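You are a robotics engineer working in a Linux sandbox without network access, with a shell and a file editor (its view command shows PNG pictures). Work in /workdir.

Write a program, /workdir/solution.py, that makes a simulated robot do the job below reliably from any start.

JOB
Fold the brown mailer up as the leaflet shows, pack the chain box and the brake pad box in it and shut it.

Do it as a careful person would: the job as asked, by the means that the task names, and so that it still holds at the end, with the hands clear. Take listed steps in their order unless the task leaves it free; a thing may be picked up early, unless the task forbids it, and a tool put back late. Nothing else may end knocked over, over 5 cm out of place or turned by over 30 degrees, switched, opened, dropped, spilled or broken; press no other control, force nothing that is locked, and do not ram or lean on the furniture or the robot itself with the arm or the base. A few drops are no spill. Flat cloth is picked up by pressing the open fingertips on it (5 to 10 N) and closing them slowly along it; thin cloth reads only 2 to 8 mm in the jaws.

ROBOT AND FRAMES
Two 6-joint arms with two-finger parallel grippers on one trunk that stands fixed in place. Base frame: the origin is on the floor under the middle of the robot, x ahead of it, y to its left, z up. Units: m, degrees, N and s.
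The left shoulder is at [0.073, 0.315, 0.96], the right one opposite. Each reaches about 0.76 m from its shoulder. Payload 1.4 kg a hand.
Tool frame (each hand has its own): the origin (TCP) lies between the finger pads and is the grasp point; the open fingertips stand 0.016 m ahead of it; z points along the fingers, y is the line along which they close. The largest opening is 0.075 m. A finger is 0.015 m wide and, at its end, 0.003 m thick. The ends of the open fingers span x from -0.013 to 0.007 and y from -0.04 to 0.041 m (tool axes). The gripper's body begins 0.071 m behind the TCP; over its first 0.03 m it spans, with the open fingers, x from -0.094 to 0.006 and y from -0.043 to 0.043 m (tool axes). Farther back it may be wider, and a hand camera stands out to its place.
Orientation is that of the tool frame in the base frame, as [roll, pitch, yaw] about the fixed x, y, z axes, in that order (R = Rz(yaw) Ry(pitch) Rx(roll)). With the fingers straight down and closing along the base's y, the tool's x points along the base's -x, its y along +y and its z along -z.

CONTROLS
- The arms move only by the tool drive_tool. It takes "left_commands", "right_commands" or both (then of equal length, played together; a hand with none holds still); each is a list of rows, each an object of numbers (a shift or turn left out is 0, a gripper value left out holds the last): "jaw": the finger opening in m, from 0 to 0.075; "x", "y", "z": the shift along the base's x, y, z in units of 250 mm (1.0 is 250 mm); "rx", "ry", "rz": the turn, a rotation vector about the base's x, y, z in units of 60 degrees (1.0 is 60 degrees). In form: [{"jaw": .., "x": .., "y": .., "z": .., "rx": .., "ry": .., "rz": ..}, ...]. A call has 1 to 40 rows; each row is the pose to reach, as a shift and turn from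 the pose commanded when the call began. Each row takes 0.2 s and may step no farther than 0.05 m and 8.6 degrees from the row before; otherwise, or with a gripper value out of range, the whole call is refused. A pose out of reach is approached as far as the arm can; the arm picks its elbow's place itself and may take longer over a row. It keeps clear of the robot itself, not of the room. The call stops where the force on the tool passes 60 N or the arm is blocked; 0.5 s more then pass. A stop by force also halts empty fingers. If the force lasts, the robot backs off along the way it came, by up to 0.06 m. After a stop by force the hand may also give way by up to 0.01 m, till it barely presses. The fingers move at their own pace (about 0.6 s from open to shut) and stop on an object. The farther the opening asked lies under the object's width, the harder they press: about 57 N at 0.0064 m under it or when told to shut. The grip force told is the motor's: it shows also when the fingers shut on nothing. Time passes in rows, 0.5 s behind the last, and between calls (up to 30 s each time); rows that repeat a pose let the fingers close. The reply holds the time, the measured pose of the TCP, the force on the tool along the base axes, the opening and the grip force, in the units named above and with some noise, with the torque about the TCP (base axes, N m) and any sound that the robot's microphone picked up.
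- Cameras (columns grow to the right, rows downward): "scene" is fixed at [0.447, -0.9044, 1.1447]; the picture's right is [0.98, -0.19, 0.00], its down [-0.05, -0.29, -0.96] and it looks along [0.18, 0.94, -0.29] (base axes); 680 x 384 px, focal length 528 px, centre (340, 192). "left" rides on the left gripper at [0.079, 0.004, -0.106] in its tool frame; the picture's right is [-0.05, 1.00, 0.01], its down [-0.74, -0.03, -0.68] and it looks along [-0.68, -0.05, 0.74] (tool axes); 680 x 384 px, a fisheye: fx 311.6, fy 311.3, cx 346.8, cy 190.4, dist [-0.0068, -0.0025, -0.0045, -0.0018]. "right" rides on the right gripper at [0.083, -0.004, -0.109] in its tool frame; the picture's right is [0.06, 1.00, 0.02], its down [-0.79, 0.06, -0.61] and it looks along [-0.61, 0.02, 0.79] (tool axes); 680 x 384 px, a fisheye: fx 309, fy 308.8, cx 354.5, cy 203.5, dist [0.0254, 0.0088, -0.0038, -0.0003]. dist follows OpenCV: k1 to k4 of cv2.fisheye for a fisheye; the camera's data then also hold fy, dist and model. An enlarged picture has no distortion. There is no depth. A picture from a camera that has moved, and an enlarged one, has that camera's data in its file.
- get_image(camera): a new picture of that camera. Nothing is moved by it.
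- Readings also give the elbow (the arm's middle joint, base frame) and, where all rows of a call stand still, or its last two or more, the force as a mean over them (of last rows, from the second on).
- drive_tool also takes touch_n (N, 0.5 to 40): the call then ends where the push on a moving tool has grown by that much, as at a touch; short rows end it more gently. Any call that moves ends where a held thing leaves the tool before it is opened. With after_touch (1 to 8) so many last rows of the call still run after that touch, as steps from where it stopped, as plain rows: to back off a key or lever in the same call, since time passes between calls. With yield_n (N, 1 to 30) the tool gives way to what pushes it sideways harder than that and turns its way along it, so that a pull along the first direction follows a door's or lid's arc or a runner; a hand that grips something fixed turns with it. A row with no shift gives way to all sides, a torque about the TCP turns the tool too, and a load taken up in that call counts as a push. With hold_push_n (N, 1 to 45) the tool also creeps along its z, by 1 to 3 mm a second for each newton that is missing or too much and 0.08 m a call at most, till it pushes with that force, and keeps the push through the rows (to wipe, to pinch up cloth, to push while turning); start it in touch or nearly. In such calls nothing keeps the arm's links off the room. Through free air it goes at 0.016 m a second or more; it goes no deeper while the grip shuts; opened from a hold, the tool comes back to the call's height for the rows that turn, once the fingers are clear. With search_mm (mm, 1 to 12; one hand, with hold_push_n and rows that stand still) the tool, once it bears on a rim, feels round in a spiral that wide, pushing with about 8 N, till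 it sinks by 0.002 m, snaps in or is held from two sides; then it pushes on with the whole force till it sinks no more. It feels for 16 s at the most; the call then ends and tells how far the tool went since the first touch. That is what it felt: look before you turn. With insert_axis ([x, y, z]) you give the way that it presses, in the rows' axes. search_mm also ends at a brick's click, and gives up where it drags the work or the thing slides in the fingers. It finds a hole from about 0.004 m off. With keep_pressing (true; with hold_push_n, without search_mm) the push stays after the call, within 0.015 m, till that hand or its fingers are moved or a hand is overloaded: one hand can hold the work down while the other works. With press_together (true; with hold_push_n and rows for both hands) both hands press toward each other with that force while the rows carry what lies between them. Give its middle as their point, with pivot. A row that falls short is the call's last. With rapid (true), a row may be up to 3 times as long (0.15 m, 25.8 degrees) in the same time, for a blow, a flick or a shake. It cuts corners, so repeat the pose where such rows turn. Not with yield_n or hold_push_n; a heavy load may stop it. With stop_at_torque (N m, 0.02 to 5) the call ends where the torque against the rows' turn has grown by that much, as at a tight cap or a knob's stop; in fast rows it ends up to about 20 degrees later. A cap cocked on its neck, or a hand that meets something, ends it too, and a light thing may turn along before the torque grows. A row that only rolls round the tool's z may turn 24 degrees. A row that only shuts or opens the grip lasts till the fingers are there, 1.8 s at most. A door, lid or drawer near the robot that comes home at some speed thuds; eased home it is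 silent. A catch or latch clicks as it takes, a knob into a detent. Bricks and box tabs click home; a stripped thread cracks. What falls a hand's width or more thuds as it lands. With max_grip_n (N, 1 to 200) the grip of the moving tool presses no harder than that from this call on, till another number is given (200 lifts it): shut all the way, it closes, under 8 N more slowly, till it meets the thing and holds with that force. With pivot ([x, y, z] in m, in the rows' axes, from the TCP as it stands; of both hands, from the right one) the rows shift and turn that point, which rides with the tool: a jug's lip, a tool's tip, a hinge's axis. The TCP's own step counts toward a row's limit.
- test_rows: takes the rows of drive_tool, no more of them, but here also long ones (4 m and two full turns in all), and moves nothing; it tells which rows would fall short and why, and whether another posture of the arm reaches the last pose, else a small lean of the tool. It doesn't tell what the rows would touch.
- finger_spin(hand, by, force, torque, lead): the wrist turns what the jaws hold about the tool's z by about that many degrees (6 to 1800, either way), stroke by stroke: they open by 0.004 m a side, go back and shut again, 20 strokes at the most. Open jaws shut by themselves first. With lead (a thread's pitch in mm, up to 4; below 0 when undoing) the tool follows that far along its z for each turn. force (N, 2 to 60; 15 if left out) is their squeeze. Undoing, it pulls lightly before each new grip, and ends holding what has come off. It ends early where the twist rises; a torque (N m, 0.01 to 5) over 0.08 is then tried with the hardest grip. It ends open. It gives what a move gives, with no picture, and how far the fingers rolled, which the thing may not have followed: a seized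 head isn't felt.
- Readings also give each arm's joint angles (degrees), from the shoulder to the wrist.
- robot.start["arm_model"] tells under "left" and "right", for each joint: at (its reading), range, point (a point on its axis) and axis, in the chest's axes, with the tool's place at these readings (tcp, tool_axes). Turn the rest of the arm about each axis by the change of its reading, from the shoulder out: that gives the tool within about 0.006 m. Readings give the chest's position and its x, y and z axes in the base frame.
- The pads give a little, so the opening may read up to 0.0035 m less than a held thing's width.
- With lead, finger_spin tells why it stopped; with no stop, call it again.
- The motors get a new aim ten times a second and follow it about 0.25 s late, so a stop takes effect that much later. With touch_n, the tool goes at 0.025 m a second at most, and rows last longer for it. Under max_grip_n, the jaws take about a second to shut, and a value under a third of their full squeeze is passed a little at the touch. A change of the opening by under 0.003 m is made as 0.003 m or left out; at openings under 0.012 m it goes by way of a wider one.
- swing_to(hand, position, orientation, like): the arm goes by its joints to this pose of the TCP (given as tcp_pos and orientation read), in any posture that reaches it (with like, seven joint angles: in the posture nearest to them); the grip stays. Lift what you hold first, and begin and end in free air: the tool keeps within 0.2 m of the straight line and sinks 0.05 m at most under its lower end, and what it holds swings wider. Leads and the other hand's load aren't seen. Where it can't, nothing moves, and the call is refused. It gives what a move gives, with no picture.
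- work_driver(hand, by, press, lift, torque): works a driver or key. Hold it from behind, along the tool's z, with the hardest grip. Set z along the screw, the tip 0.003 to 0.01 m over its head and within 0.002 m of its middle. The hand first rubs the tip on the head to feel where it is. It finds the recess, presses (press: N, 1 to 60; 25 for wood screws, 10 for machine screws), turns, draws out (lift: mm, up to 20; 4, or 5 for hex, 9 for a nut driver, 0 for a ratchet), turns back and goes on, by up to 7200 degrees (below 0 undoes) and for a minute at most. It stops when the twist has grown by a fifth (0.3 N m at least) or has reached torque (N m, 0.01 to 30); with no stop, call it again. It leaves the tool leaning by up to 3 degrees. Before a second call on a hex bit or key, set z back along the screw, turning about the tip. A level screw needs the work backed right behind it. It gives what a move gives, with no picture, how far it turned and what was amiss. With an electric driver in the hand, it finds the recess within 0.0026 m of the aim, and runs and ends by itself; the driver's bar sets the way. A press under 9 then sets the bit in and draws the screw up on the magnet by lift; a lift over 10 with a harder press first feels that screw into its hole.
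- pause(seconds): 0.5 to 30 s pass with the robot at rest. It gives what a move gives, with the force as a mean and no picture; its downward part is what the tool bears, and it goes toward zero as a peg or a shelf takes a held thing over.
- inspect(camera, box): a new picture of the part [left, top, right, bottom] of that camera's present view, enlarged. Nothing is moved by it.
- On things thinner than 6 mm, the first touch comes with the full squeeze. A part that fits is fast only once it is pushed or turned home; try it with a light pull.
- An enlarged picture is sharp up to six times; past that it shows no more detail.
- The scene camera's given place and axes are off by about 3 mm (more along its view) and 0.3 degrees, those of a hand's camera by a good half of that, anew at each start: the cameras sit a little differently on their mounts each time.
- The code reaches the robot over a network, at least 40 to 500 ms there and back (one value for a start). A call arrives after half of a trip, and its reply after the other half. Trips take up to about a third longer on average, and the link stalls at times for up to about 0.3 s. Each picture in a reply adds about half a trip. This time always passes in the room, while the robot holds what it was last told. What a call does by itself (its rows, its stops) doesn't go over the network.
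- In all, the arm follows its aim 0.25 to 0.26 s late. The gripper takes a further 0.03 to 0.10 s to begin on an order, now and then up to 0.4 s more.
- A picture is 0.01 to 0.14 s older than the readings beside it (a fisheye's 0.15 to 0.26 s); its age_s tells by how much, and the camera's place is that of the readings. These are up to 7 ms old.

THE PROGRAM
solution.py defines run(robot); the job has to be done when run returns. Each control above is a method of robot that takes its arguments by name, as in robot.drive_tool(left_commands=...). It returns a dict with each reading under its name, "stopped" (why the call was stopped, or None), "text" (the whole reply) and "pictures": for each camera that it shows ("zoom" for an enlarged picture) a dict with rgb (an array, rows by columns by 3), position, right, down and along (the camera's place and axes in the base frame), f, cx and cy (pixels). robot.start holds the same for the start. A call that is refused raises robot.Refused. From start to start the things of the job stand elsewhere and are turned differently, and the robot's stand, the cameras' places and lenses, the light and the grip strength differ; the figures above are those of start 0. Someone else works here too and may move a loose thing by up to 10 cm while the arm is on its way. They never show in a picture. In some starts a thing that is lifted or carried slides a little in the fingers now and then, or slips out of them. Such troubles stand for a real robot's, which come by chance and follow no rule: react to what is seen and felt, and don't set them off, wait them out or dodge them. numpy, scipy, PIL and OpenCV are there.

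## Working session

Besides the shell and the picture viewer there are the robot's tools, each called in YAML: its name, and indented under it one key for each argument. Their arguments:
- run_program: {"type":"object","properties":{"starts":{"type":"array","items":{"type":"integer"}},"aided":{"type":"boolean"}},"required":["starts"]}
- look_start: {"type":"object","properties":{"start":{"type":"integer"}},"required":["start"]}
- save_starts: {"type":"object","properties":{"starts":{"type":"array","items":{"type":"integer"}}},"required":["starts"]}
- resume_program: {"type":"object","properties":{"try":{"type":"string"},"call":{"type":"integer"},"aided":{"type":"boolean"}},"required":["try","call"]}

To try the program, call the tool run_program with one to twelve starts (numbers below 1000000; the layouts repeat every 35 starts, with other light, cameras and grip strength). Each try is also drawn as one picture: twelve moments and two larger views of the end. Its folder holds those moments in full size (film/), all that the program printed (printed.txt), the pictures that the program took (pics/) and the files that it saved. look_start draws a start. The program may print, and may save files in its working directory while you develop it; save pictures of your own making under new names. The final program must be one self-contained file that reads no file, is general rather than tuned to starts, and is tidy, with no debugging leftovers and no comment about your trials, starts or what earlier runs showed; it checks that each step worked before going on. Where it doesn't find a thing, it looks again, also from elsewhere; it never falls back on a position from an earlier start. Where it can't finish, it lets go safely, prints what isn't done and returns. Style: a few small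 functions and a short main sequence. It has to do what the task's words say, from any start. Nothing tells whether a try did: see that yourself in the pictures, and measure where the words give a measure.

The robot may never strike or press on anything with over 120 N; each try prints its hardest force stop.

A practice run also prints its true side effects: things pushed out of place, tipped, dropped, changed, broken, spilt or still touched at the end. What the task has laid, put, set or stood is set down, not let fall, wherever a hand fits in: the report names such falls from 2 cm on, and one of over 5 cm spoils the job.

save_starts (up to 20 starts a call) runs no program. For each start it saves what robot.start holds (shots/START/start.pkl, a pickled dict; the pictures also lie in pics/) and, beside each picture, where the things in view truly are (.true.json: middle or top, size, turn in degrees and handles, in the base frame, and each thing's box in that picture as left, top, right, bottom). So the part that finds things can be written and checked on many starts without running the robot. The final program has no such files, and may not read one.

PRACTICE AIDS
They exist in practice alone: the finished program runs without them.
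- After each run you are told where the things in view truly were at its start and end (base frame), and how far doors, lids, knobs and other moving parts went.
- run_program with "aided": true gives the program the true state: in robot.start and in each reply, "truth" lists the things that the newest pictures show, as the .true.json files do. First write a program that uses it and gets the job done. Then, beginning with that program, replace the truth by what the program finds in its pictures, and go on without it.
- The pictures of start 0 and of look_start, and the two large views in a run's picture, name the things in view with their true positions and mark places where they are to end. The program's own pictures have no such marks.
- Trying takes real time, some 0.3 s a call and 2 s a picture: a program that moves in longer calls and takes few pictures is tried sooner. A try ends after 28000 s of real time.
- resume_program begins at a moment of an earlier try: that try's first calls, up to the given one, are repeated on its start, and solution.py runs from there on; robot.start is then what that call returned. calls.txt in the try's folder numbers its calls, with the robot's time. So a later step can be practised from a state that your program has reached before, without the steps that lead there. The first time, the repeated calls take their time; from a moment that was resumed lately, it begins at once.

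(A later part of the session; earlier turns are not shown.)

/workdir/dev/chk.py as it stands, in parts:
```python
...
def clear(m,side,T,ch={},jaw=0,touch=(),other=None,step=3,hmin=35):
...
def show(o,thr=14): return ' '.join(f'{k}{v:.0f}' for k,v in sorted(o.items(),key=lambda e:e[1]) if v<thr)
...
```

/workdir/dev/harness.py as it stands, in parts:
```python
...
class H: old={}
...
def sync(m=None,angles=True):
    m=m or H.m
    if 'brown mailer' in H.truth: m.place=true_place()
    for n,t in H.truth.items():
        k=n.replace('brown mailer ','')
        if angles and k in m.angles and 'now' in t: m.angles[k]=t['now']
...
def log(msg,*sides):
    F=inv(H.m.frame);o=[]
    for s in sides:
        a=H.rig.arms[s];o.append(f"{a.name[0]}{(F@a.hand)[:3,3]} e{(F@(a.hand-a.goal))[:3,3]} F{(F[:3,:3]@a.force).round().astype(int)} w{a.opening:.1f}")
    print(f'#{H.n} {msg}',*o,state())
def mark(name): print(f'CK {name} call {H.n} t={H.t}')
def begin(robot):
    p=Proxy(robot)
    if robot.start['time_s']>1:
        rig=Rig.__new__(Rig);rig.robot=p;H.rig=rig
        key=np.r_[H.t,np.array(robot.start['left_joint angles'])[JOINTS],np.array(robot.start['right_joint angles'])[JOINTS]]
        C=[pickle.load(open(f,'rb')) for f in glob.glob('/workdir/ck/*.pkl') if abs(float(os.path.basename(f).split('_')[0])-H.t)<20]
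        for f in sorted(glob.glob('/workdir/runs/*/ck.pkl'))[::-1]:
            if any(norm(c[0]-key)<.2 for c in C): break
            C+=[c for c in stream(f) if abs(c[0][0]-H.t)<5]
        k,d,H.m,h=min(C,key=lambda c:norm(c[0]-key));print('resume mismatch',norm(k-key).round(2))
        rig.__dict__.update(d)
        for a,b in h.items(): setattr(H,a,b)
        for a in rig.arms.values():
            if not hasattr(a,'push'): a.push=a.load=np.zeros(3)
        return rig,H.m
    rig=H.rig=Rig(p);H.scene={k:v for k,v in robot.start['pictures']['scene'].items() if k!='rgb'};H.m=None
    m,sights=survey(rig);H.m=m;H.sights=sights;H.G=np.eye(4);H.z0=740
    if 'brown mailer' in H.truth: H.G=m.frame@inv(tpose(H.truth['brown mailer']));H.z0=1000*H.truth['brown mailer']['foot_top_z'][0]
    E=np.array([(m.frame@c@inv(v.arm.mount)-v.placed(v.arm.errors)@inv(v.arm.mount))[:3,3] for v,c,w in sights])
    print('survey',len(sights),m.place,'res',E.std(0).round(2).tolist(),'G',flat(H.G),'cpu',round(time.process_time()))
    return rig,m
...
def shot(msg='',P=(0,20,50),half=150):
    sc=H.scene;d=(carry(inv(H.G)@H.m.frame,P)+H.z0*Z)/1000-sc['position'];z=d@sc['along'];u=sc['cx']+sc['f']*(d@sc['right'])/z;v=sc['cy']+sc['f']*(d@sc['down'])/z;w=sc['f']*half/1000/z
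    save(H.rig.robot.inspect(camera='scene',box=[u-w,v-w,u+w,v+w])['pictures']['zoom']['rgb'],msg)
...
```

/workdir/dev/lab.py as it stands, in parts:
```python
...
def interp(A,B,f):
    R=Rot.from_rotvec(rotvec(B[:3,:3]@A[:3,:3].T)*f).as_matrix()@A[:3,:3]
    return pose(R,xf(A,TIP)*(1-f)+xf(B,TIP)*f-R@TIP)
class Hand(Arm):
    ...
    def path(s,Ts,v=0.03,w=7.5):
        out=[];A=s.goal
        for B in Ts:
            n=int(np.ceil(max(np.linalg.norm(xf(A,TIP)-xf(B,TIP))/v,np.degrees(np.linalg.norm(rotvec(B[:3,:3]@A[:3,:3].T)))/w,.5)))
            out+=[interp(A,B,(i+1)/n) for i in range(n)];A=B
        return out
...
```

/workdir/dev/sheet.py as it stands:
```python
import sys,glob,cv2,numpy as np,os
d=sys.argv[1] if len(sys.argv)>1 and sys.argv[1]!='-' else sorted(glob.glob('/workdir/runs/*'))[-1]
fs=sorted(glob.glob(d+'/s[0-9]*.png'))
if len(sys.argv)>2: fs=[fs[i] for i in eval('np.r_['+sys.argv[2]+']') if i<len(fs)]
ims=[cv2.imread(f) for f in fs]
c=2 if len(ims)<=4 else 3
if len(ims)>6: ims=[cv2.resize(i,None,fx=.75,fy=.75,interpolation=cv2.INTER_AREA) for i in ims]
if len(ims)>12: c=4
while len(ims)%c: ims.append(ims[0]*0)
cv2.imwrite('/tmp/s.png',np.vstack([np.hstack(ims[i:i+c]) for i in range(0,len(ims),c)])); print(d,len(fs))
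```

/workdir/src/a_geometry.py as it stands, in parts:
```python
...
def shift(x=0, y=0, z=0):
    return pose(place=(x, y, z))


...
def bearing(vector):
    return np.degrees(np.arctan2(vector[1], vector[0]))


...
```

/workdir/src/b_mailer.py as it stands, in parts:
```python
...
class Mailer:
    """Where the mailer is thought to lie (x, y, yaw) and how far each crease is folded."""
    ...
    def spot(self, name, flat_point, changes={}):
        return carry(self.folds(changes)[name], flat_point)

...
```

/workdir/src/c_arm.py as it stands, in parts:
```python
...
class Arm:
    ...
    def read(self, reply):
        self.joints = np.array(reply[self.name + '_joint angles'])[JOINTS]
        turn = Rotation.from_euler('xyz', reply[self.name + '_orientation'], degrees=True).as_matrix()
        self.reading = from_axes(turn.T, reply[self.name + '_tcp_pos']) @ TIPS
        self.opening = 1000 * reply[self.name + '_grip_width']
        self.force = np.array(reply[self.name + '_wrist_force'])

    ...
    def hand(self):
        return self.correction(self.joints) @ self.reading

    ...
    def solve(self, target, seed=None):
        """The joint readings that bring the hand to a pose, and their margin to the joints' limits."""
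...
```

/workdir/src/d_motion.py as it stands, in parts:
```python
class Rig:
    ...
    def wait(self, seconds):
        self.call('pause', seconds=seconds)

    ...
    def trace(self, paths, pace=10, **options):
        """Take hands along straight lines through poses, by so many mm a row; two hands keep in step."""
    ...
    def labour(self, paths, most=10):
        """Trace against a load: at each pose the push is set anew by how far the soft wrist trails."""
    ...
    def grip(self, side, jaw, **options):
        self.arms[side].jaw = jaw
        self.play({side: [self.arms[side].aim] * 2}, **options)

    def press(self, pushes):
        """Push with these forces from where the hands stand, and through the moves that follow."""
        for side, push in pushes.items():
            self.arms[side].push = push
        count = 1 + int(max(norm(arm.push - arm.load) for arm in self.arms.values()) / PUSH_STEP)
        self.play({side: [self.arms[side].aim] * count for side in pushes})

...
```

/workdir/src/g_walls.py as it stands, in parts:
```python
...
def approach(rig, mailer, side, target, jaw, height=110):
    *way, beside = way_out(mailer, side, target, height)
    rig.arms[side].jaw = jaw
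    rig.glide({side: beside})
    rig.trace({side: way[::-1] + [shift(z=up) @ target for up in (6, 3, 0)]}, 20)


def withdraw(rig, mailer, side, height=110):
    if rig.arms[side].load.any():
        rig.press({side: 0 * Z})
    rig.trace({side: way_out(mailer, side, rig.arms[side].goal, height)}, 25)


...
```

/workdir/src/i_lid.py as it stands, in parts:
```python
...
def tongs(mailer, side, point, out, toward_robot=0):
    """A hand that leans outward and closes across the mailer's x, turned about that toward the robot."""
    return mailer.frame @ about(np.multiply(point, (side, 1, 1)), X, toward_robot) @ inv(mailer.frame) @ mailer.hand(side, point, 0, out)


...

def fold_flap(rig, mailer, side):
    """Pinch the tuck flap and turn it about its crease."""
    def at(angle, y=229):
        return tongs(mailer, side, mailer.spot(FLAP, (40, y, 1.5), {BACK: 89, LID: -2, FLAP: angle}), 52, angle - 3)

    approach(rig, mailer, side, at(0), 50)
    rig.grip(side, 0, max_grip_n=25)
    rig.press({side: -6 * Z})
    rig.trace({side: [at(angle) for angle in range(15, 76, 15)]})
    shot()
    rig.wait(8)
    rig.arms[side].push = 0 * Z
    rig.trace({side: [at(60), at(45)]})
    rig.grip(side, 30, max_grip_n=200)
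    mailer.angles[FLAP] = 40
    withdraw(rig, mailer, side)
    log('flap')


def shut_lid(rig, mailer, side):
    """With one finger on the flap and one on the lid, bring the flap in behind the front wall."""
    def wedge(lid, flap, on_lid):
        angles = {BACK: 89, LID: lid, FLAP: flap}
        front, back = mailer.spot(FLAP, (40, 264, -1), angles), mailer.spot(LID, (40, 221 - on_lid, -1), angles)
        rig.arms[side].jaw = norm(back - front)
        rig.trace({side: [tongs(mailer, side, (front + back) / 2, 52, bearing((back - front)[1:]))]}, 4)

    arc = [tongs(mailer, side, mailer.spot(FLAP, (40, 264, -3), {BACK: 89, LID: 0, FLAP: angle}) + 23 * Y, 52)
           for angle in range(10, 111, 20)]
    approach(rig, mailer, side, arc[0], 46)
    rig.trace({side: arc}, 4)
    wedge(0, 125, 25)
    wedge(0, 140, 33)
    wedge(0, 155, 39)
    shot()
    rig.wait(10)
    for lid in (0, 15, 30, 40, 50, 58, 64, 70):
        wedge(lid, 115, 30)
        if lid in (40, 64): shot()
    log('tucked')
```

View /tmp/s.png

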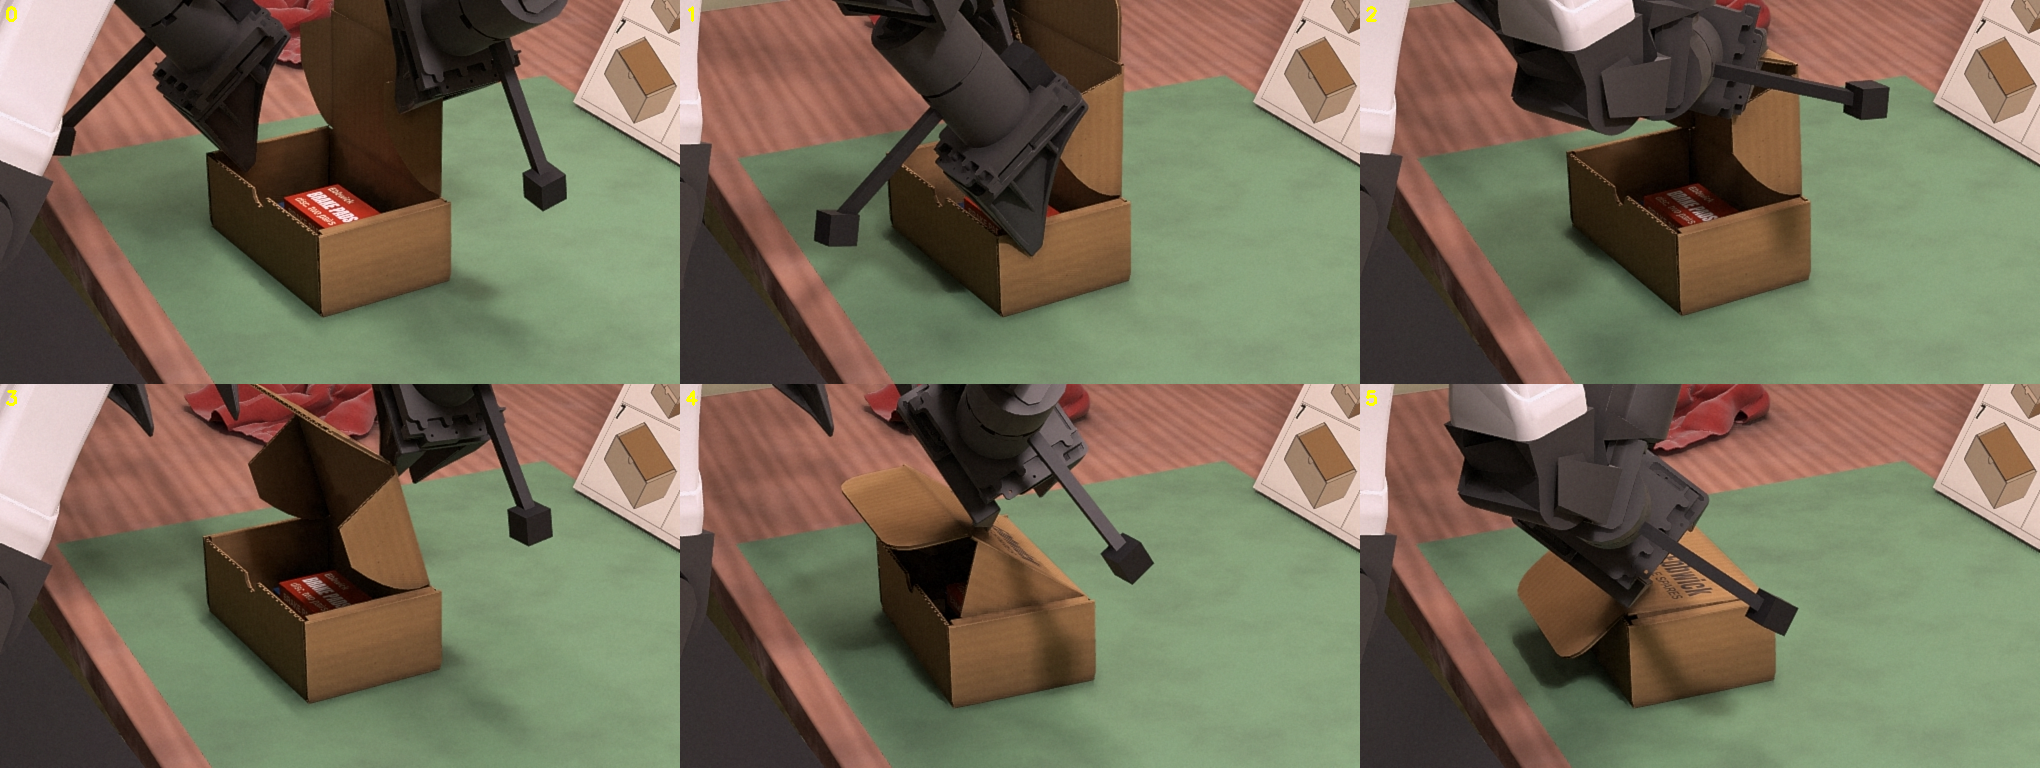

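```bash
cd /workdir
python - <<'E'
s=open('src/i_lid.py').read()
a=s.index("def fold_flap")
s=s[:a]+'''def fold_flap(rig, mailer, side):
    """Pinch the tuck flap and turn it about its crease."""
    def at(angle, y=231):
        return tongs(mailer, side, mailer.spot(FLAP, (20, y, 1.5), {BACK: 89, LID: 0, FLAP: angle}),
                     np.interp(angle, (0, 60), (45, 40)), angle)

    approach(rig, mailer, side, at(0), 50)
    rig.grip(side, 0, max_grip_n=25)
    rig.press({side: -4 * Z})
    rig.trace({side: [at(angle) for angle in np.linspace(15, 110, 8)]})
    shot()
    rig.wait(12)
    rig.arms[side].push = 0 * Z
    rig.trace({side: [at(angle) for angle in (95, 80, 66)]})
    rig.grip(side, 30, max_grip_n=200)
    mailer.angles[FLAP] = 63
    withdraw(rig, mailer, side)
    log('flap')


def shut_lid(rig, mailer, side):
    """With one finger on the flap and one on the lid, bring the flap in behind the front wall."""
    def wedge(lid, flap, on_lid):
        angles = {BACK: 89, LID: lid, FLAP: flap}
        front, back = mailer.spot(FLAP, (20, 266, -1), angles), mailer.spot(LID, (20, 221 - on_lid, -1), angles)
        rig.arms[side].jaw = norm(back - front)
        rig.labour({side: [tongs(mailer, side, (front + back) / 2, 45, bearing((back - front)[1:]))]}, 6)

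    arc = [tongs(mailer, side, mailer.spot(FLAP, (20, 268, -3), {BACK: 89, LID: lid, FLAP: flap}) + 27 * Y, 45)
           for lid, flap in ((0, 35), (0, 55), (4, 70), (5, 85), (4, 100), (2, 112))]
    approach(rig, mailer, side, arc[0], 54)
    rig.labour({side: arc[1:]}, 6)
    wedge(0, 125, 26)
    wedge(0, 138, 33)
    wedge(0, 150, 39)
    wedge(0, 160, 42)
    shot()
    rig.wait(10)
    wedge(0, 140, 34)
    for lid in (0, 15, 30, 40, 50, 58, 64, 70):
        wedge(lid, 118, 30)
        if lid in (40, 64): shot()
    log('tucked')


'''
open('src/i_lid.py','w').write(s)
E
cat > solution.py <<'E'
import sys;sys.path.insert(0,'/workdir/dev')
from harness import *
def run(robot):
    rig,m=begin(robot);L,R=rig.arms[LEFT],rig.arms[RIGHT];rig.talk=0
    S=lambda:sync(angles=False)
    S();fold_flap(rig,m,RIGHT);mark('flap')
    S();shut_lid(rig,m,RIGHT)
E
python dev/dry.py 061/394
```

```text
calls 398Traceback (most recent call last):
  File "/workdir/dev/dry.py", line 44, in <module>
    try: g['run'](None)
         ~~~~~~~~^^^^^^
  File "solution.py", line 6, in run
    S();fold_flap(rig,m,RIGHT);mark('flap')
        ~~~~~~~~~^^^^^^^^^^^^^
  File "/workdir/src/i_lid.py", line 38, in fold_flap
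    rig.trace({side: [at(angle) for angle in np.linspace(15, 110, 8)]})
    ~~~~~~~~~^^^^^^^^^^^^^^^^^^^^^^^^^^^^^^^^^^^^^^^^^^^^^^^^^^^^^^^^^^
  File "/workdir/src/d_motion.py", line 57, in trace
    tracks[side].append(self.joints_for(side, target, tracks[side][-1]))
                        ~~~~~~~~~~~~~~~^^^^^^^^^^^^^^^^^^^^^^^^^^^^^^^^
  File "/workdir/src/d_motion.py", line 44, in joints_for
    raise Trouble('a place is out of reach for the %s hand' % self.arms[side].name)
harness.Trouble: a place is out of reach for the right hand
```

```bash
cd /workdir/dev && cat > t.py <<'E'
from chk import *
for pl in((407,-28,-88),(405,0,-90),(450,0,-90)):
  m=Mailer(pl);m.angles.update({n:89.5 for n in PANELS if n not in(FLOOR,LID,FLAP)});m.angles.update({WING[1]:95,WING[-1]:95})
  for x,out in((20,30),(20,40),(20,50),(0,50),(20,60),(0,60)):
    o=[]
    for a in (0,60,90,100,110):
        T=tongs(m,1,m.spot(FLAP,(x,231,1.5),{FLAP:a}),out,a);q,mg=ARMS[1].solve(T);j=np.minimum(q-ARMS[1].range[:,0],ARMS[1].range[:,1]-q).argmin()
        o.append(f'| {a}: J{j+1} '+show(clear(m,1,T,{FLAP:a},3,(FLAP,LID),hmin=99),6))
    print(pl,x,out,*o)
E
python t.py
```

```text
(407, -28, -88) 20 30 | 0: J4  | 60: J3  | 90: J4 lim-11 | 100: J4 lim-28 | 110: J4 lim-41
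(407, -28, -88) 20 40 | 0: J4  | 60: J3  | 90: J4 lim-13 rw:fing6 | 100: J4 lim-29 rw:fing1 rw:body5 | 110: J4 lim-40 rw:fing-3 rw:body-1
(407, -28, -88) 20 50 | 0: J5  | 60: J3  | 90: J4 lim-13 rw:fing0 | 100: J4 lim-27 rw:fing-8 rw:body1 | 110: J4 lim-38 rw:fing-8 rw:body-4
(407, -28, -88) 0 50 | 0: J5 tf:body2 | 60: J3 tf:body2 | 90: J4 lim-11 tf:body2 | 100: J4 lim-25 tf:body2 | 110: J4 lim-36 rw:body-3
(407, -28, -88) 20 60 | 0: J5  | 60: J3  | 90: J4 lim-11 rw:fing-3 | 100: J4 lim-24 rw:fing-10 rw:body3 | 110: J4 lim-34 rw:fing-10 rw:body-2
(407, -28, -88) 0 60 | 0: J5 tf:body-3 | 60: J3 tf:body-3 | 90: J4 lim-10 rw:body-5 rw:fing3 | 100: J4 lim-22 rw:body-11 rw:fing3 | 110: J4 lim-32 rw:body-17 rw:fing3
(405, 0, -90) 20 30 | 0: J4  | 60: J3  | 90: J4 lim-7 | 100: J4 lim-24 | 110: J4 lim-37
(405, 0, -90) 20 40 | 0: J4  | 60: J3  | 90: J4 lim-10 rw:fing6 | 100: J4 lim-25 rw:fing1 rw:body5 | 110: J4 lim-37 rw:fing-3 rw:body-1
(405, 0, -90) 20 50 | 0: J5  | 60: J3  | 90: J4 lim-11 rw:fing0 | 100: J4 lim-24 rw:fing-8 rw:body1 | 110: J4 lim-35 rw:fing-8 rw:body-4
(405, 0, -90) 0 50 | 0: J5 tf:body2 | 60: J3 tf:body2 | 90: J4 lim-8 tf:body2 | 100: J4 lim-22 tf:body2 | 110: J4 lim-32 rw:body-3
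(405, 0, -90) 20 60 | 0: J5  | 60: J3  | 90: J4 lim-10 rw:fing-3 | 100: J4 lim-22 rw:fing-10 rw:body3 | 110: J4 lim-31 rw:fing-10 rw:body-2
(405, 0, -90) 0 60 | 0: J5 tf:body-3 | 60: J4 tf:body-3 | 90: J4 lim-8 rw:body-5 rw:fing3 | 100: J4 lim-19 rw:body-11 rw:fing3 | 110: J4 lim-28 rw:body-17 rw:fing3
(450, 0, -90) 20 30 | 0: J4 J3-21 | 60: J6  | 90: J4 lim-1 | 100: J4 lim-17 | 110: J4 lim-29
(450, 0, -90) 20 40 | 0: J4 J3-2 | 60: J6  | 90: J4 lim-3 rw:fing6 | 100: J4 lim-17 rw:fing1 rw:body5 | 110: J4 lim-29 rw:fing-3 rw:body-1
(450, 0, -90) 20 50 | 0: J4  | 60: J6  | 90: J4 lim-3 rw:fing0 | 100: J4 lim-16 rw:fing-8 rw:body1 | 110: J4 lim-27 rw:fing-8 rw:body-4
(450, 0, -90) 0 50 | 0: J4 tf:body2 | 60: J6 tf:body2 | 90: J4 lim-1 tf:body2 | 100: J4 lim-14 tf:body2 | 110: J4 lim-24 rw:body-3
(450, 0, -90) 20 60 | 0: J5  | 60: J4  | 90: J4 rw:fing-3 lim-2 | 100: J4 lim-13 rw:fing-10 rw:body3 | 110: J4 lim-23 rw:fing-10 rw:body-2
(450, 0, -90) 0 60 | 0: J5 tf:body-3 | 60: J4 tf:body-3 | 90: J4 rw:body-5 lim-0 rw:fing3 | 100: J4 lim-11 rw:body-11 rw:fing3 | 110: J4 lim-20 rw:body-17 rw:fing3
```

```bash
cd /workdir && python - <<'E'
s=open('src/i_lid.py').read()
a=s.index("    def at(angle, y=231)");b=s.index("    withdraw(rig, mailer, side)\n    log('flap')")
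s=s[:a]+'''    def at(lid, flap):
        return tongs(mailer, side, mailer.spot(FLAP, (20, 231, 1.5), {BACK: 89, LID: lid, FLAP: flap}), 45, lid + flap)

    approach(rig, mailer, side, at(0, 0), 50)
    rig.grip(side, 0, max_grip_n=25)
    rig.press({side: -8 * Z})
    rig.trace({side: [at(0, 30), at(-6, 60), at(-15, 91)]}, 3)
    shot()
    rig.wait(20)
    rig.trace({side: [at(-8, 75), at(-2, 52)]}, 3)
    rig.press({side: 0 * Z})
    rig.grip(side, 30, max_grip_n=200)
    mailer.angles[FLAP] = 52
'''+s[b:]
s=s.replace("((0, 35), (0, 55), (4, 70), (5, 85), (4, 100), (2, 112))","((0, 25), (0, 48), (6, 55), (8, 65), (8, 77), (7, 90), (4, 102), (2, 112))").replace("(20, 268, -3)","(20, 270, -3)")
open('src/i_lid.py','w').write(s)
E
python dev/dry.py 061/394
```

```text
run:6/fold_flap:37/trace:59 right rw:body -10
run:6/fold_flap:40/trace:59 right rw:body -7
run:7/shut_lid:60/wedge:54 right tf:body -2
run:7/shut_lid:61/wedge:54 right tf:body -7
run:7/shut_lid:62/wedge:54 right tf:body -11
run:7/shut_lid:63/wedge:54 right tf:body -14
run:7/shut_lid:66/wedge:54 right tf:body -11
run:7/shut_lid:68/wedge:54 right tf:body -12
calls 427
```

resume_program:
  try: "061_start1"
  call: 394
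  aided: true

```text
start 1: the program ran to its end; ended at 886 s after 37 calls; force stops 0; side effects: wm box lid is still touched; wm box flap is still touched; picture: runs/062_start1/film.png
truly, at the start (base frame, m): brown mailer middle [0.404, -0.023, 0.743], turned -88.0 degrees; chain box middle [0.486, 0.253, 0.751], turned 136.0 degrees; brown mailer inside top [0.408, -0.022, 0.744], turned -88.0 degrees; brake pad box middle [0.362, -0.309, 0.75], turned 136.0 degrees; brown mailer left front ear middle [0.315, 0.088, 0.743], turned to -0.0 degrees (shut 90.0, open 0.0); brown mailer right front ear middle [0.324, -0.14, 0.743], turned to -0.0 degrees (shut 90.0, open 0.0); brown mailer right wall top middle [0.41, -0.182, 0.743], turned to 0.0 degrees (shut 90.0, open 0.0); brown mailer right inner wall middle [0.411, -0.217, 0.743], turned to 0.0 degrees (shut 90.0, open 0.0); brown mailer left outer wall middle [0.399, 0.102, 0.743], turned to -0.0 degrees (shut 90.0, open 0.0); brown mailer right outer wall middle [0.409, -0.147, 0.743], turned to -0.0 degrees (shut 90.0, open 0.0); brown mailer left wall top middle [0.398, 0.137, 0.743], turned to 0.0 degrees (shut 90.0, open 0.0); brown mailer front wall middle [0.319, -0.026, 0.743], turned to 0.0 degrees (shut 90.0, open 0.0); brown mailer left inner wall middle [0.396, 0.171, 0.743], turned to 0.0 degrees (shut 90.0, open 0.0); brown mailer left back ear middle [0.483, 0.094, 0.743], turned to 0.0 degrees (shut 90.0, open 0.0); brown mailer right back ear middle [0.492, -0.133, 0.743], turned to 0.0 degrees (shut 90.0, open 0.0); brown mailer back wall middle [0.489, -0.019, 0.743], turned to -0.0 degrees (shut 90.0, open 0.0)
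truly, at the end (base frame, m): brown mailer middle [0.375, -0.099, 0.743], turned -99.0 degrees; chain box middle [0.394, -0.099, 0.754], turned 79.0 degrees; brown mailer inside top [0.379, -0.1, 0.744], turned -99.0 degrees; brake pad box middle [0.389, -0.099, 0.772], turned -99.0 degrees; brown mailer tuck flap middle [0.393, -0.102, 0.875], turned to 169.2 degrees (shut 90.0, open 0.0); brown mailer lid middle [0.407, -0.104, 0.854], turned to 21.6 degrees (shut 90.0, open 0.0); brown mailer right lid wing middle [0.373, -0.187, 0.846], turned to 76.2 degrees (shut 90.0, open 0.0); brown mailer right wall top middle [0.361, -0.188, 0.806], turned to 95.4 degrees (shut 90.0, open 0.0); brown mailer back wall middle [0.428, -0.107, 0.774], turned to 91.2 degrees (shut 90.0, open 0.0); brown mailer left lid wing middle [0.398, -0.022, 0.845], turned to 95.4 degrees (shut 90.0, open 0.0); brown mailer right back ear middle [0.391, -0.193, 0.772], turned to 89.5 degrees (shut 90.0, open 0.0); brown mailer right inner wall middle [0.362, -0.185, 0.774], turned to 85.0 degrees (shut 90.0, open 0.0); brown mailer right outer wall middle [0.361, -0.192, 0.775], turned to 89.6 degrees (shut 90.0, open 0.0); brown mailer right front ear middle [0.331, -0.183, 0.773], turned to 89.5 degrees (shut 90.0, open 0.0); brown mailer front wall middle [0.322, -0.091, 0.774], turned to 89.5 degrees (shut 90.0, open 0.0); brown mailer left wall top middle [0.389, -0.01, 0.807], turned to 78.2 degrees (shut 90.0, open 0.0)
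truly, parts that move: brown mailer left front ear turns from 90 (shut) to 0 (open) degrees: -0 at the start, -0 to 89.7 on the way, 89.5 at the end; brown mailer right front ear turns from 90 (shut) to 0 (open) degrees: -0 at the start, -0 to 89.5 on the way, 89.5 at the end; brown mailer right wall top turns from 90 (shut) to 0 (open) degrees: 0 at the start, 0 to 95.4 on the way, 95.4 at the end; brown mailer right inner wall turns from 90 (shut) to 0 (open) degrees: 0 at the start, 0 to 98.4 on the way, 85 at the end; brown mailer left outer wall turns from 90 (shut) to 0 (open) degrees: -0 at the start, -0 to 90.2 on the way, 89.7 at the end; brown mailer right outer wall turns from 90 (shut) to 0 (open) degrees: -0 at the start, -0 to 90 on the way, 89.6 at the end; brown mailer left wall top turns from 90 (shut) to 0 (open) degrees: 0 at the start, 0 to 79.5 on the way, 78.2 at the end; brown mailer front wall turns from 90 (shut) to 0 (open) degrees: 0 at the start, 0 to 89.5 on the way, 89.5 at the end
resume mismatch 0.0
#404 flap M[81.2  0.8 -9. ] bw=91 fw=89 llw=95 lwt=78 rbe=90 rfe=90 riw=98 rlw=74 row=90 rwt=81 tf=53
CK flap call 404 t=842.7
#430 tucked M[ -4.2 -45.7  -3. ] bw=91 fw=90 llw=95 lwt=78 l=22 rbe=90 rfe=90 riw=85 rlw=76 row=90 rwt=95 tf=169
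```

```bash
cd /workdir && dev/tr | cut -c1-150; python dev/sheet.py
```

```text
#394 R[186 -19 127] e[1 -4 -3] w50 | M[386 -85 -74]
#395 R[20 53 178] e[0 -4 -1] w50 | l=-2
#396 R[21 51 177] e[1 -6 -2] w2 | M[396 -69 -87]
#397 R[22 51 174] e[2 -6 -5] p[0 0 -8] w2 | 
#398 R[20 68 160] e[0 -7 -7] p[0 0 -8] w2 | tilt=11
#399 | tf=90
#401 R[22 49 168] e[2 -5 -7] p[0 0 -8] w2 | M[394 -68 -88] tf=61 l=-8 tilt=0
#402 R[20 51 174] e[0 -2 -1] w2 | M[399 -67 -88] tf=57 l=-5
#403 R[20 51 173] e[0 -2 -2] w30 | tf=51 l=-2
#404 R[180 -18 132] e[-5 -3 2] w30 | M[412 -110 -96] rlw=74 tf=53 l=0 bw=91
#405 L[-260 -59 127] e[1 -2 -3] w75 R[185 -17 127] e[0 -2 -3] w54 | rlw=76
#406 R[22 65 212] e[2 -4 -3] w54 | 
#407 R[21 48 204] e[1 -4 -2] w54 | 
#408 R[21 36 197] e[1 3 0] p[0 1 0] w54 | tf=55 l=4
#409 R[20 26 187] e[0 2 0] w54 | tf=64 l=7
#410 R[19 21 178] e[-1 0 1] w54 | tf=72 l=9
#411 R[20 20 169] e[0 -2 2] w54 | tf=83
#412 R[18 24 162] e[-2 -4 1] p[0 1 0] w54 | tf=94
#413 R[19 32 155] e[-1 -1 1] p[0 1 0] w54 | tf=108 l=6
#414 R[19 39 145] e[-1 0 1] p[1 2 -1] w41 | tf=127 l=3
#415 R[19 44 138] e[-1 2 2] p[1 2 -1] w35 | tf=143
#416 R[21 46 130] e[1 1 -1] p[1 2 -1] w28 | tf=152 l=1
#417 R[22 50 127] e[2 2 0] p[2 2 -2] w20 | tf=159 l=-1
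#420 R[25 45 130] e[5 3 -6] p[1 2 -2] w33 | M[414 -112 -95] tf=145
#421 R[24 42 139] e[4 4 -6] p[1 2 -1] w45 | tf=126
#422 R[21 25 137] e[1 8 0] p[0 2 0] w45 | l=6
#423 R[18 5 129] e[-2 5 4] w44 | M[405 -108 -96] tf=131 l=14
#424 R[15 -5 119] e[-5 5 5] p[0 -1 0] w45 | M[391 -104 -97] tf=139 l=16
#426 R[15 -10 113] e[-5 7 11] p[1 -2 -2] w45 | M[382 -104 -98] tf=146 l=20 rwt=91 riw=89
#427 R[17 -13 109] e[-3 9 17] p[2 -3 -4] w46 | M[378 -104 -99] tf=153 l=22 rwt=95 riw=85
#428 R[16 -10 111] e[-4 15 27] p[2 -3 -5] w46 | M[376 -104 -99] tf=161
#430 R[14 -11 113] e[-6 15 38] p[1 -3 -5] w46 | M[367 -101 -99] tf=169
/workdir/runs/062_start1 4
```

```bash
cd /workdir && sed -n '392,397p' runs/061_start1/calls.txt | cut -c1-80; grep CK runs/061_start1/printed.txt; python - <<'E'
s=open('src/i_lid.py').read()
s=s.replace("def at(lid, flap):","def at(lid, flap, y=231):").replace("(20, 231, 1.5)","(20, y, 1.5)")
s=s.replace("    rig.grip(side, 30, max_grip_n=200)\n","    rig.grip(side, 20, max_grip_n=200)\n    rig.trace({side: [at(0, 50, 295)]})\n")
s=s.replace("    wedge(0, 160, 42)\n","")
s=s.replace("""    log('tucked')
""","""    log('tucked')
    rig.arms[side].push = 0 * Z
    rig.arms[side].jaw = 60
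    rig.trace({side: [shift(z=12) @ rig.arms[side].goal @ shift(y=7 * side)]})
    withdraw(rig, mailer, side, 170)
    log('left')


def press_lid(rig, mailer, side):
    arc = [mailer.hand(side, mailer.spot(LID, (0, 205, -1), {BACK: 90, LID: angle}), -90, 20, -60) for angle in (50, 60, 70, 80, 90)]
    approach(rig, mailer, side, arc[0], 60)
    rig.labour({side: arc[1:]})
    for f in (8,15):
        rig.press({side: -f * Z})
        log('pressed')
    withdraw(rig, mailer, side)
    rig.wait(30)
    shot()
    log('shut')
""")
open('src/i_lid.py','w').write(s)
E
echo "    S();press_lid(rig,m,RIGHT)" >> solution.py; python dev/dry.py 061/394 | grep -v wedge
```

```text
392 794.3 s drive_tool
393 796.3 s drive_tool
394 797.6 s drive_tool
395 799.9 s drive_tool
396 803.8 s drive_tool
397 807.2 s drive_tool
CK wings call 394 t=799.9
CK flap call 404 t=830.9
run:6/fold_flap:37/trace:59 right rw:body -10
run:6/fold_flap:40/trace:59 right rw:body -7
run:8/press_lid:80/approach:20 right tf:fing -17
run:8/press_lid:80/approach:20 right tf:body -6
run:8/press_lid:81/labour:64 right tf:body -25
run:8/press_lid:81/labour:64 right tf:wrist -1
run:8/press_lid:83/press:118 right tf:body -15
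run:8/press_lid:85/withdraw:25 right tf:body -15
run:8/press_lid:85/withdraw:26 right tf:fing -14
run:8/press_lid:85/withdraw:26 right tf:body -24
calls 440
```

```bash
cd /workdir && python - <<'E'
s=open('dev/harness.py').read()
if 'calls.txt' not in s:
    s=s.replace("        for a,b in h.items(): setattr(H,a,b)\n","""        for a,b in h.items(): setattr(H,a,b)
        N=[int(l.split()[0]) for f in sorted(glob.glob('/workdir/runs/*/calls.txt')) for l in open(f) if l.split()[1:2]==[f'{H.t:.1f}'] and abs(int(l.split()[0])-H.n)<4]
        if N: H.n=N[-1]
""")
open('dev/harness.py','w').write(s)
E
cat solution.py
```

```text
import sys;sys.path.insert(0,'/workdir/dev')
from harness import *
def run(robot):
    rig,m=begin(robot);L,R=rig.arms[LEFT],rig.arms[RIGHT];rig.talk=0
    S=lambda:sync(angles=False)
    S();fold_flap(rig,m,RIGHT);mark('flap')
    S();shut_lid(rig,m,RIGHT)
    S();press_lid(rig,m,RIGHT)
```

resume_program:
  try: "061_start1"
  call: 395
  aided: true

```text
start 1: the program ran to its end; ended at 945 s after 52 calls; force stops 0; side effects: none; picture: runs/063_start1/film.png
truly, at the start (base frame, m): brown mailer middle [0.404, -0.023, 0.743], turned -88.0 degrees; chain box middle [0.486, 0.253, 0.751], turned 136.0 degrees; brown mailer inside top [0.408, -0.022, 0.744], turned -88.0 degrees; brake pad box middle [0.362, -0.309, 0.75], turned 136.0 degrees; brown mailer left front ear middle [0.315, 0.088, 0.743], turned to -0.0 degrees (shut 90.0, open 0.0); brown mailer right front ear middle [0.324, -0.14, 0.743], turned to -0.0 degrees (shut 90.0, open 0.0); brown mailer right wall top middle [0.41, -0.182, 0.743], turned to 0.0 degrees (shut 90.0, open 0.0); brown mailer right inner wall middle [0.411, -0.217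, 0.743], turned to 0.0 degrees (shut 90.0, open 0.0); brown mailer left outer wall middle [0.399, 0.102, 0.743], turned to -0.0 degrees (shut 90.0, open 0.0); brown mailer right outer wall middle [0.409, -0.147, 0.743], turned to -0.0 degrees (shut 90.0, open 0.0); brown mailer left wall top middle [0.398, 0.137, 0.743], turned to 0.0 degrees (shut 90.0, open 0.0); brown mailer front wall middle [0.319, -0.026, 0.743], turned to 0.0 degrees (shut 90.0, open 0.0); brown mailer left inner wall middle [0.396, 0.171, 0.743], turned to 0.0 degrees (shut 90.0, open 0.0); brown mailer left back ear middle [0.483, 0.094, 0.743], turned to 0.0 degrees (shut 90.0, open 0.0); brown mailer right back ear middle [0.492, -0.133, 0.743], turned to 0.0 degrees (shut 90.0, open 0.0); brown mailer back wall middle [0.489, -0.019, 0.743], turned to -0.0 degrees (shut 90.0, open 0.0)
truly, at the end (base frame, m): brown mailer middle [0.441, 0.079, 0.743], turned -93.0 degrees; chain box middle [0.452, 0.079, 0.754], turned 85.0 degrees; brown mailer inside top [0.445, 0.079, 0.744], turned -93.0 degrees; brake pad box middle [0.447, 0.079, 0.772], turned -93.0 degrees; brown mailer left lid wing middle [0.454, 0.158, 0.841], turned to 95.7 degrees (shut 90.0, open 0.0); brown mailer left wall top middle [0.446, 0.169, 0.807], turned to 78.0 degrees (shut 90.0, open 0.0); brown mailer tuck flap middle [0.42, 0.08, 0.884], turned to 90.9 degrees (shut 90.0, open 0.0); brown mailer left inner wall middle [0.446, 0.165, 0.776], turned to 101.2 degrees (shut 90.0, open 0.0); brown mailer left outer wall middle [0.446, 0.172, 0.775], turned to 89.7 degrees (shut 90.0, open 0.0); brown mailer lid middle [0.47, 0.077, 0.852], turned to 28.6 degrees (shut 90.0, open 0.0); brown mailer front wall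 middle [0.387, 0.082, 0.774], turned to 90.3 degrees (shut 90.0, open 0.0); brown mailer back wall middle [0.495, 0.076, 0.774], turned to 90.1 degrees (shut 90.0, open 0.0); brown mailer right lid wing middle [0.445, -0.001, 0.841], turned to 95.0 degrees (shut 90.0, open 0.0); brown mailer right wall top middle [0.436, -0.011, 0.806], turned to 81.1 degrees (shut 90.0, open 0.0); brown mailer right front ear middle [0.406, -0.009, 0.773], turned to 89.5 degrees (shut 90.0, open 0.0); brown mailer right inner wall middle [0.436, -0.007, 0.776], turned to 98.2 degrees (shut 90.0, open 0.0)
truly, parts that move: brown mailer left front ear turns from 90 (shut) to 0 (open) degrees: -0 at the start, -0 to -0 on the way, -0 at the end; brown mailer right front ear turns from 90 (shut) to 0 (open) degrees: -0 at the start, -0 to 89.5 on the way, 89.5 at the end; brown mailer right wall top turns from 90 (shut) to 0 (open) degrees: 0 at the start, 0 to 81.1 on the way, 81.1 at the end; brown mailer right inner wall turns from 90 (shut) to 0 (open) degrees: 0 at the start, 0 to 98.2 on the way, 98.2 at the end; brown mailer left outer wall turns from 90 (shut) to 0 (open) degrees: -0 at the start, -0 to 89.7 on the way, 89.7 at the end; brown mailer right outer wall turns from 90 (shut) to 0 (open) degrees: -0 at the start, -0 to 89.6 on the way, 89.6 at the end; brown mailer left wall top turns from 90 (shut) to 0 (open) degrees: 0 at the start, 0 to 78.2 on the way, 78 at the end; brown mailer front wall turns from 90 (shut) to 0 (open) degrees: 0 at the start, 0 to 90.3 on the way, 90.3 at the end
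resume mismatch 0.0
#407 flap M[-2.   0.1  0. ] bw=89 fw=90 lbe=90 liw=101 llw=96 low=90 lwt=78 l=-1 rfe=90 riw=98 rlw=95 row=90 rwt=81 tf=51
CK flap call 407 t=847.3
#432 tucked M[ 2.7 -5.2 -1. ] bw=91 fw=90 liw=101 llw=96 low=90 lwt=78 l=62 rfe=90 riw=98 rlw=95 row=90 rwt=81 tf=128
#435 left M[  3.5 -10.2  -2. ] bw=90 fw=90 liw=101 llw=96 low=90 lwt=78 l=24 rfe=90 riw=98 rlw=95 row=90 rwt=81 tf=81
#442 pressed M[-109.4   32.9   -6. ] bw=90 fw=90 liw=101 llw=96 low=90 lwt=78 l=37 rfe=90 riw=98 rlw=95 row=90 rwt=81 tf=93
#443 pressed M[-106.4   37.9   -4. ] bw=90 fw=90 liw=101 llw=96 low=90 lwt=78 l=44 rfe=90 riw=98 rlw=95 row=90 rwt=81 tf=91
#447 shut M[-107.4   37.9   -4. ] bw=90 fw=90 liw=101 llw=96 low=90 lwt=78 l=29 rfe=90 riw=98 rlw=95 rwt=81 tf=91
```

```bash
cd /workdir && dev/tr | cut -c1-150; python dev/sheet.py - 1:5
```

```text
#396 R[185 -18 129] e[0 -3 -1] w50 | 
#397 R[20 54 178] e[0 -3 -1] w50 | 
#398 R[20 54 176] e[0 -4 -2] w2 | 
#399 R[22 53 173] e[2 -4 -6] p[0 0 -8] w2 | 
#400 R[20 69 162] e[0 -5 -5] p[0 0 -8] w2 | tf=86 l=-2 tilt=5
#402 | l=-4
#403 R[21 49 169] e[1 -5 -6] p[0 0 -8] w2 | tf=53 l=-0 tilt=0
#404 R[20 51 173] e[0 -2 -2] w2 | 
#405 R[20 50 173] e[0 -3 -2] w20 | tf=51
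#406 R[20 -1 215] e[0 -2 -2] w20 | 
#407 R[188 -18 127] e[3 -3 -3] w20 | 
#408 L[-183 -17 127] e[0 -2 -3] w75 R[186 -18 129] e[1 -3 -1] w54 | 
#409 R[19 65 213] e[-1 -3 -2] w54 | 
#410 R[20 49 203] e[0 -3 -2] w54 | 
#411 R[19 34 196] e[-1 1 0] p[0 1 0] w54 | tf=55 l=5
#412 R[18 25 188] e[-2 1 0] p[0 1 0] w54 | tf=63 l=7 bw=91
#413 R[18 22 177] e[-2 1 -1] p[1 0 0] w54 | tf=71 l=10
#414 R[19 21 169] e[-1 -1 1] p[1 0 1] w54 | tf=80
#415 R[20 25 161] e[0 -4 1] p[1 0 0] w55 | tf=92
#416 R[20 31 156] e[0 -2 2] p[2 1 0] w55 | tf=105 l=8
#417 R[20 40 145] e[0 1 1] p[2 2 0] w41 | tf=128 l=4
#418 R[20 43 139] e[0 2 2] p[2 2 0] w35 | tf=143
#419 R[22 46 129] e[2 0 -1] p[2 2 -1] w27 | tf=152 l=1
#422 R[24 46 131] e[4 4 -4] p[2 2 -1] w33 | tf=146
#423 R[24 41 141] e[4 3 -3] p[2 2 0] w45 | tf=123 l=-2
#424 R[21 25 137] e[1 8 0] p[2 2 1] w45 | tf=126 l=6
#425 R[20 8 128] e[0 9 3] p[2 0 1] w45 | M[405 -28 -87] tf=130 l=16
#426 R[19 -5 117] e[-1 5 3] p[2 -1 1] w44 | l=27
#428 R[21 -20 103] e[1 -2 1] p[2 -2 0] w45 | M[403 -29 -88] tf=126 l=42
#429 R[21 -24 91] e[1 -2 -1] p[3 -2 0] w44 | l=52
#430 R[22 -26 83] e[2 -1 -1] p[3 -2 0] w44 | l=58
#432 R[21 -27 78] e[1 -1 3] p[3 -2 0] w44 | tf=128 l=62
#433 R[20 -29 86] e[0 1 5] p[1 -1 0] w60 | M[399 -30 -89] tf=91 l=51
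#435 R[185 -19 127] e[0 -4 -3] w60 | M[397 -31 -89] tf=81 l=24
#436 L[-186 -14 127] e[0 -2 -3] w75 R[185 -17 128] e[0 -2 -2] w60 | 
#437 R[3 -18 122] e[3 -7 -1] w60 | M[411 73 -97] tf=85 l=28
#438 R[2 -26 109] e[2 -5 -1] w60 | tf=88 l=31
#439 R[-2 -27 99] e[-2 0 2] p[0 1 0] w60 | M[418 75 -97] llw=105 tf=97 l=36
#440 L[-187 -14 126] e[-1 -2 -4] w75 R[0 -33 82] e[0 0 0] p[0 1 0] w60 | tf=100
#441 R[-1 -32 69] e[-1 2 2] p[0 1 0] w60 | M[425 80 -97] llw=100
#442 R[9 -47 57] e[9 -13 -10] p[0 0 -8] w60 | M[428 79 -95] llw=96 tf=93
#443 R[18 -58 50] e[18 -23 -17] p[0 0 -15] w60 | M[433 76 -93] tf=91 l=44
#444 R[4 -39 63] e[4 -5 -4] w60 | l=29
#445 R[185 -17 128] e[0 -2 -2] w60 | 
/workdir/runs/063_start1 4
```

View /tmp/s.png

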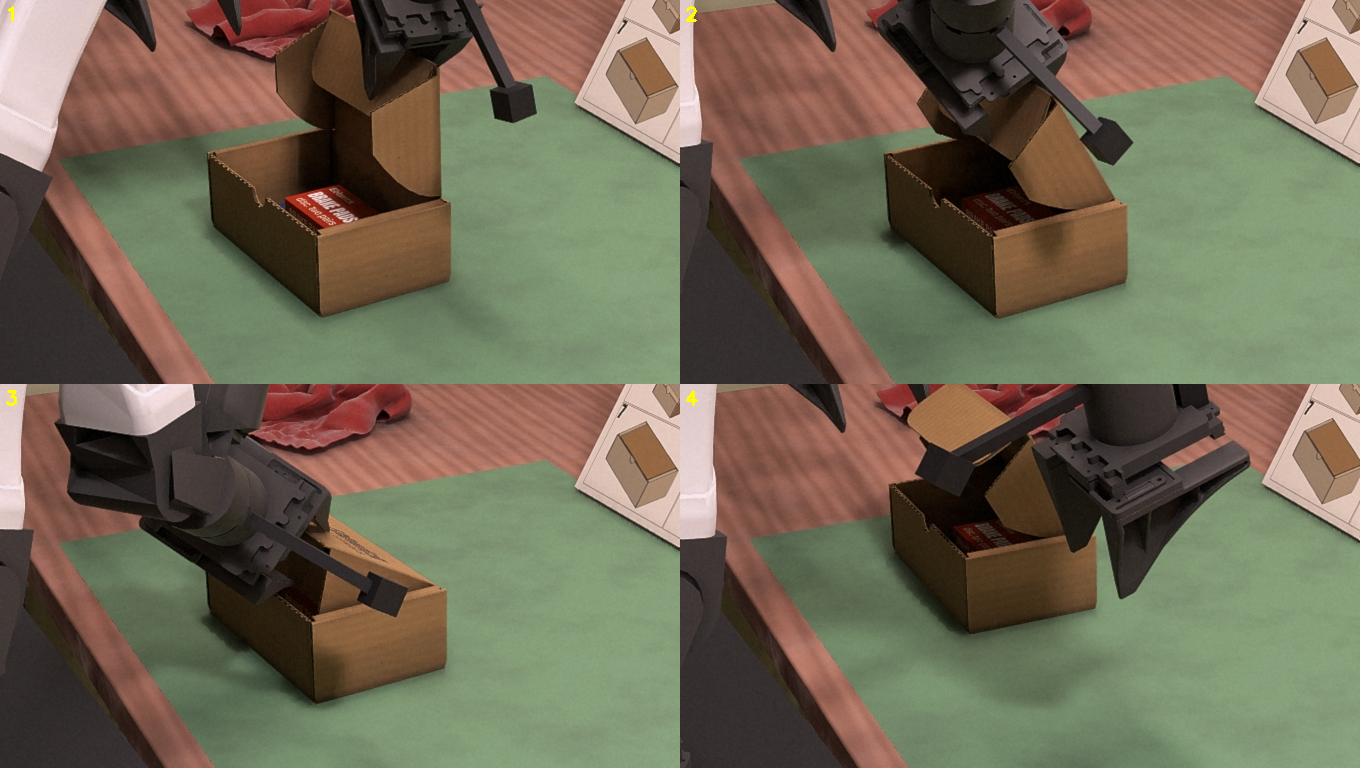

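```bash
cd /workdir
cat > solution.py <<'E'
import sys;sys.path.insert(0,'/workdir/dev')
from harness import *
def run(robot):
    rig,m=begin(robot);L,R=rig.arms[LEFT],rig.arms[RIGHT];rig.talk=0
    S=lambda:sync(angles=False)
    for lid,jaw,rho in((70,55,26),(72,65,22),(75,75,18),(80,75,15),(85,75,12),(90,75,10)):
        R.jaw=jaw;rig.labour({RIGHT:[tongs(m,RIGHT,m.spot(LID,(20,191,-2),{BACK:89,LID:lid}),45,rho)@shift(y=jaw/2)]})
    for f in (6,12,20): rig.press({RIGHT:-f*Z})
    shot()
    withdraw(rig,m,RIGHT);rig.wait(5);rig.wait(30);shot();log('end')
E
python dev/dry.py 063/432
```

```text
calls 445
```

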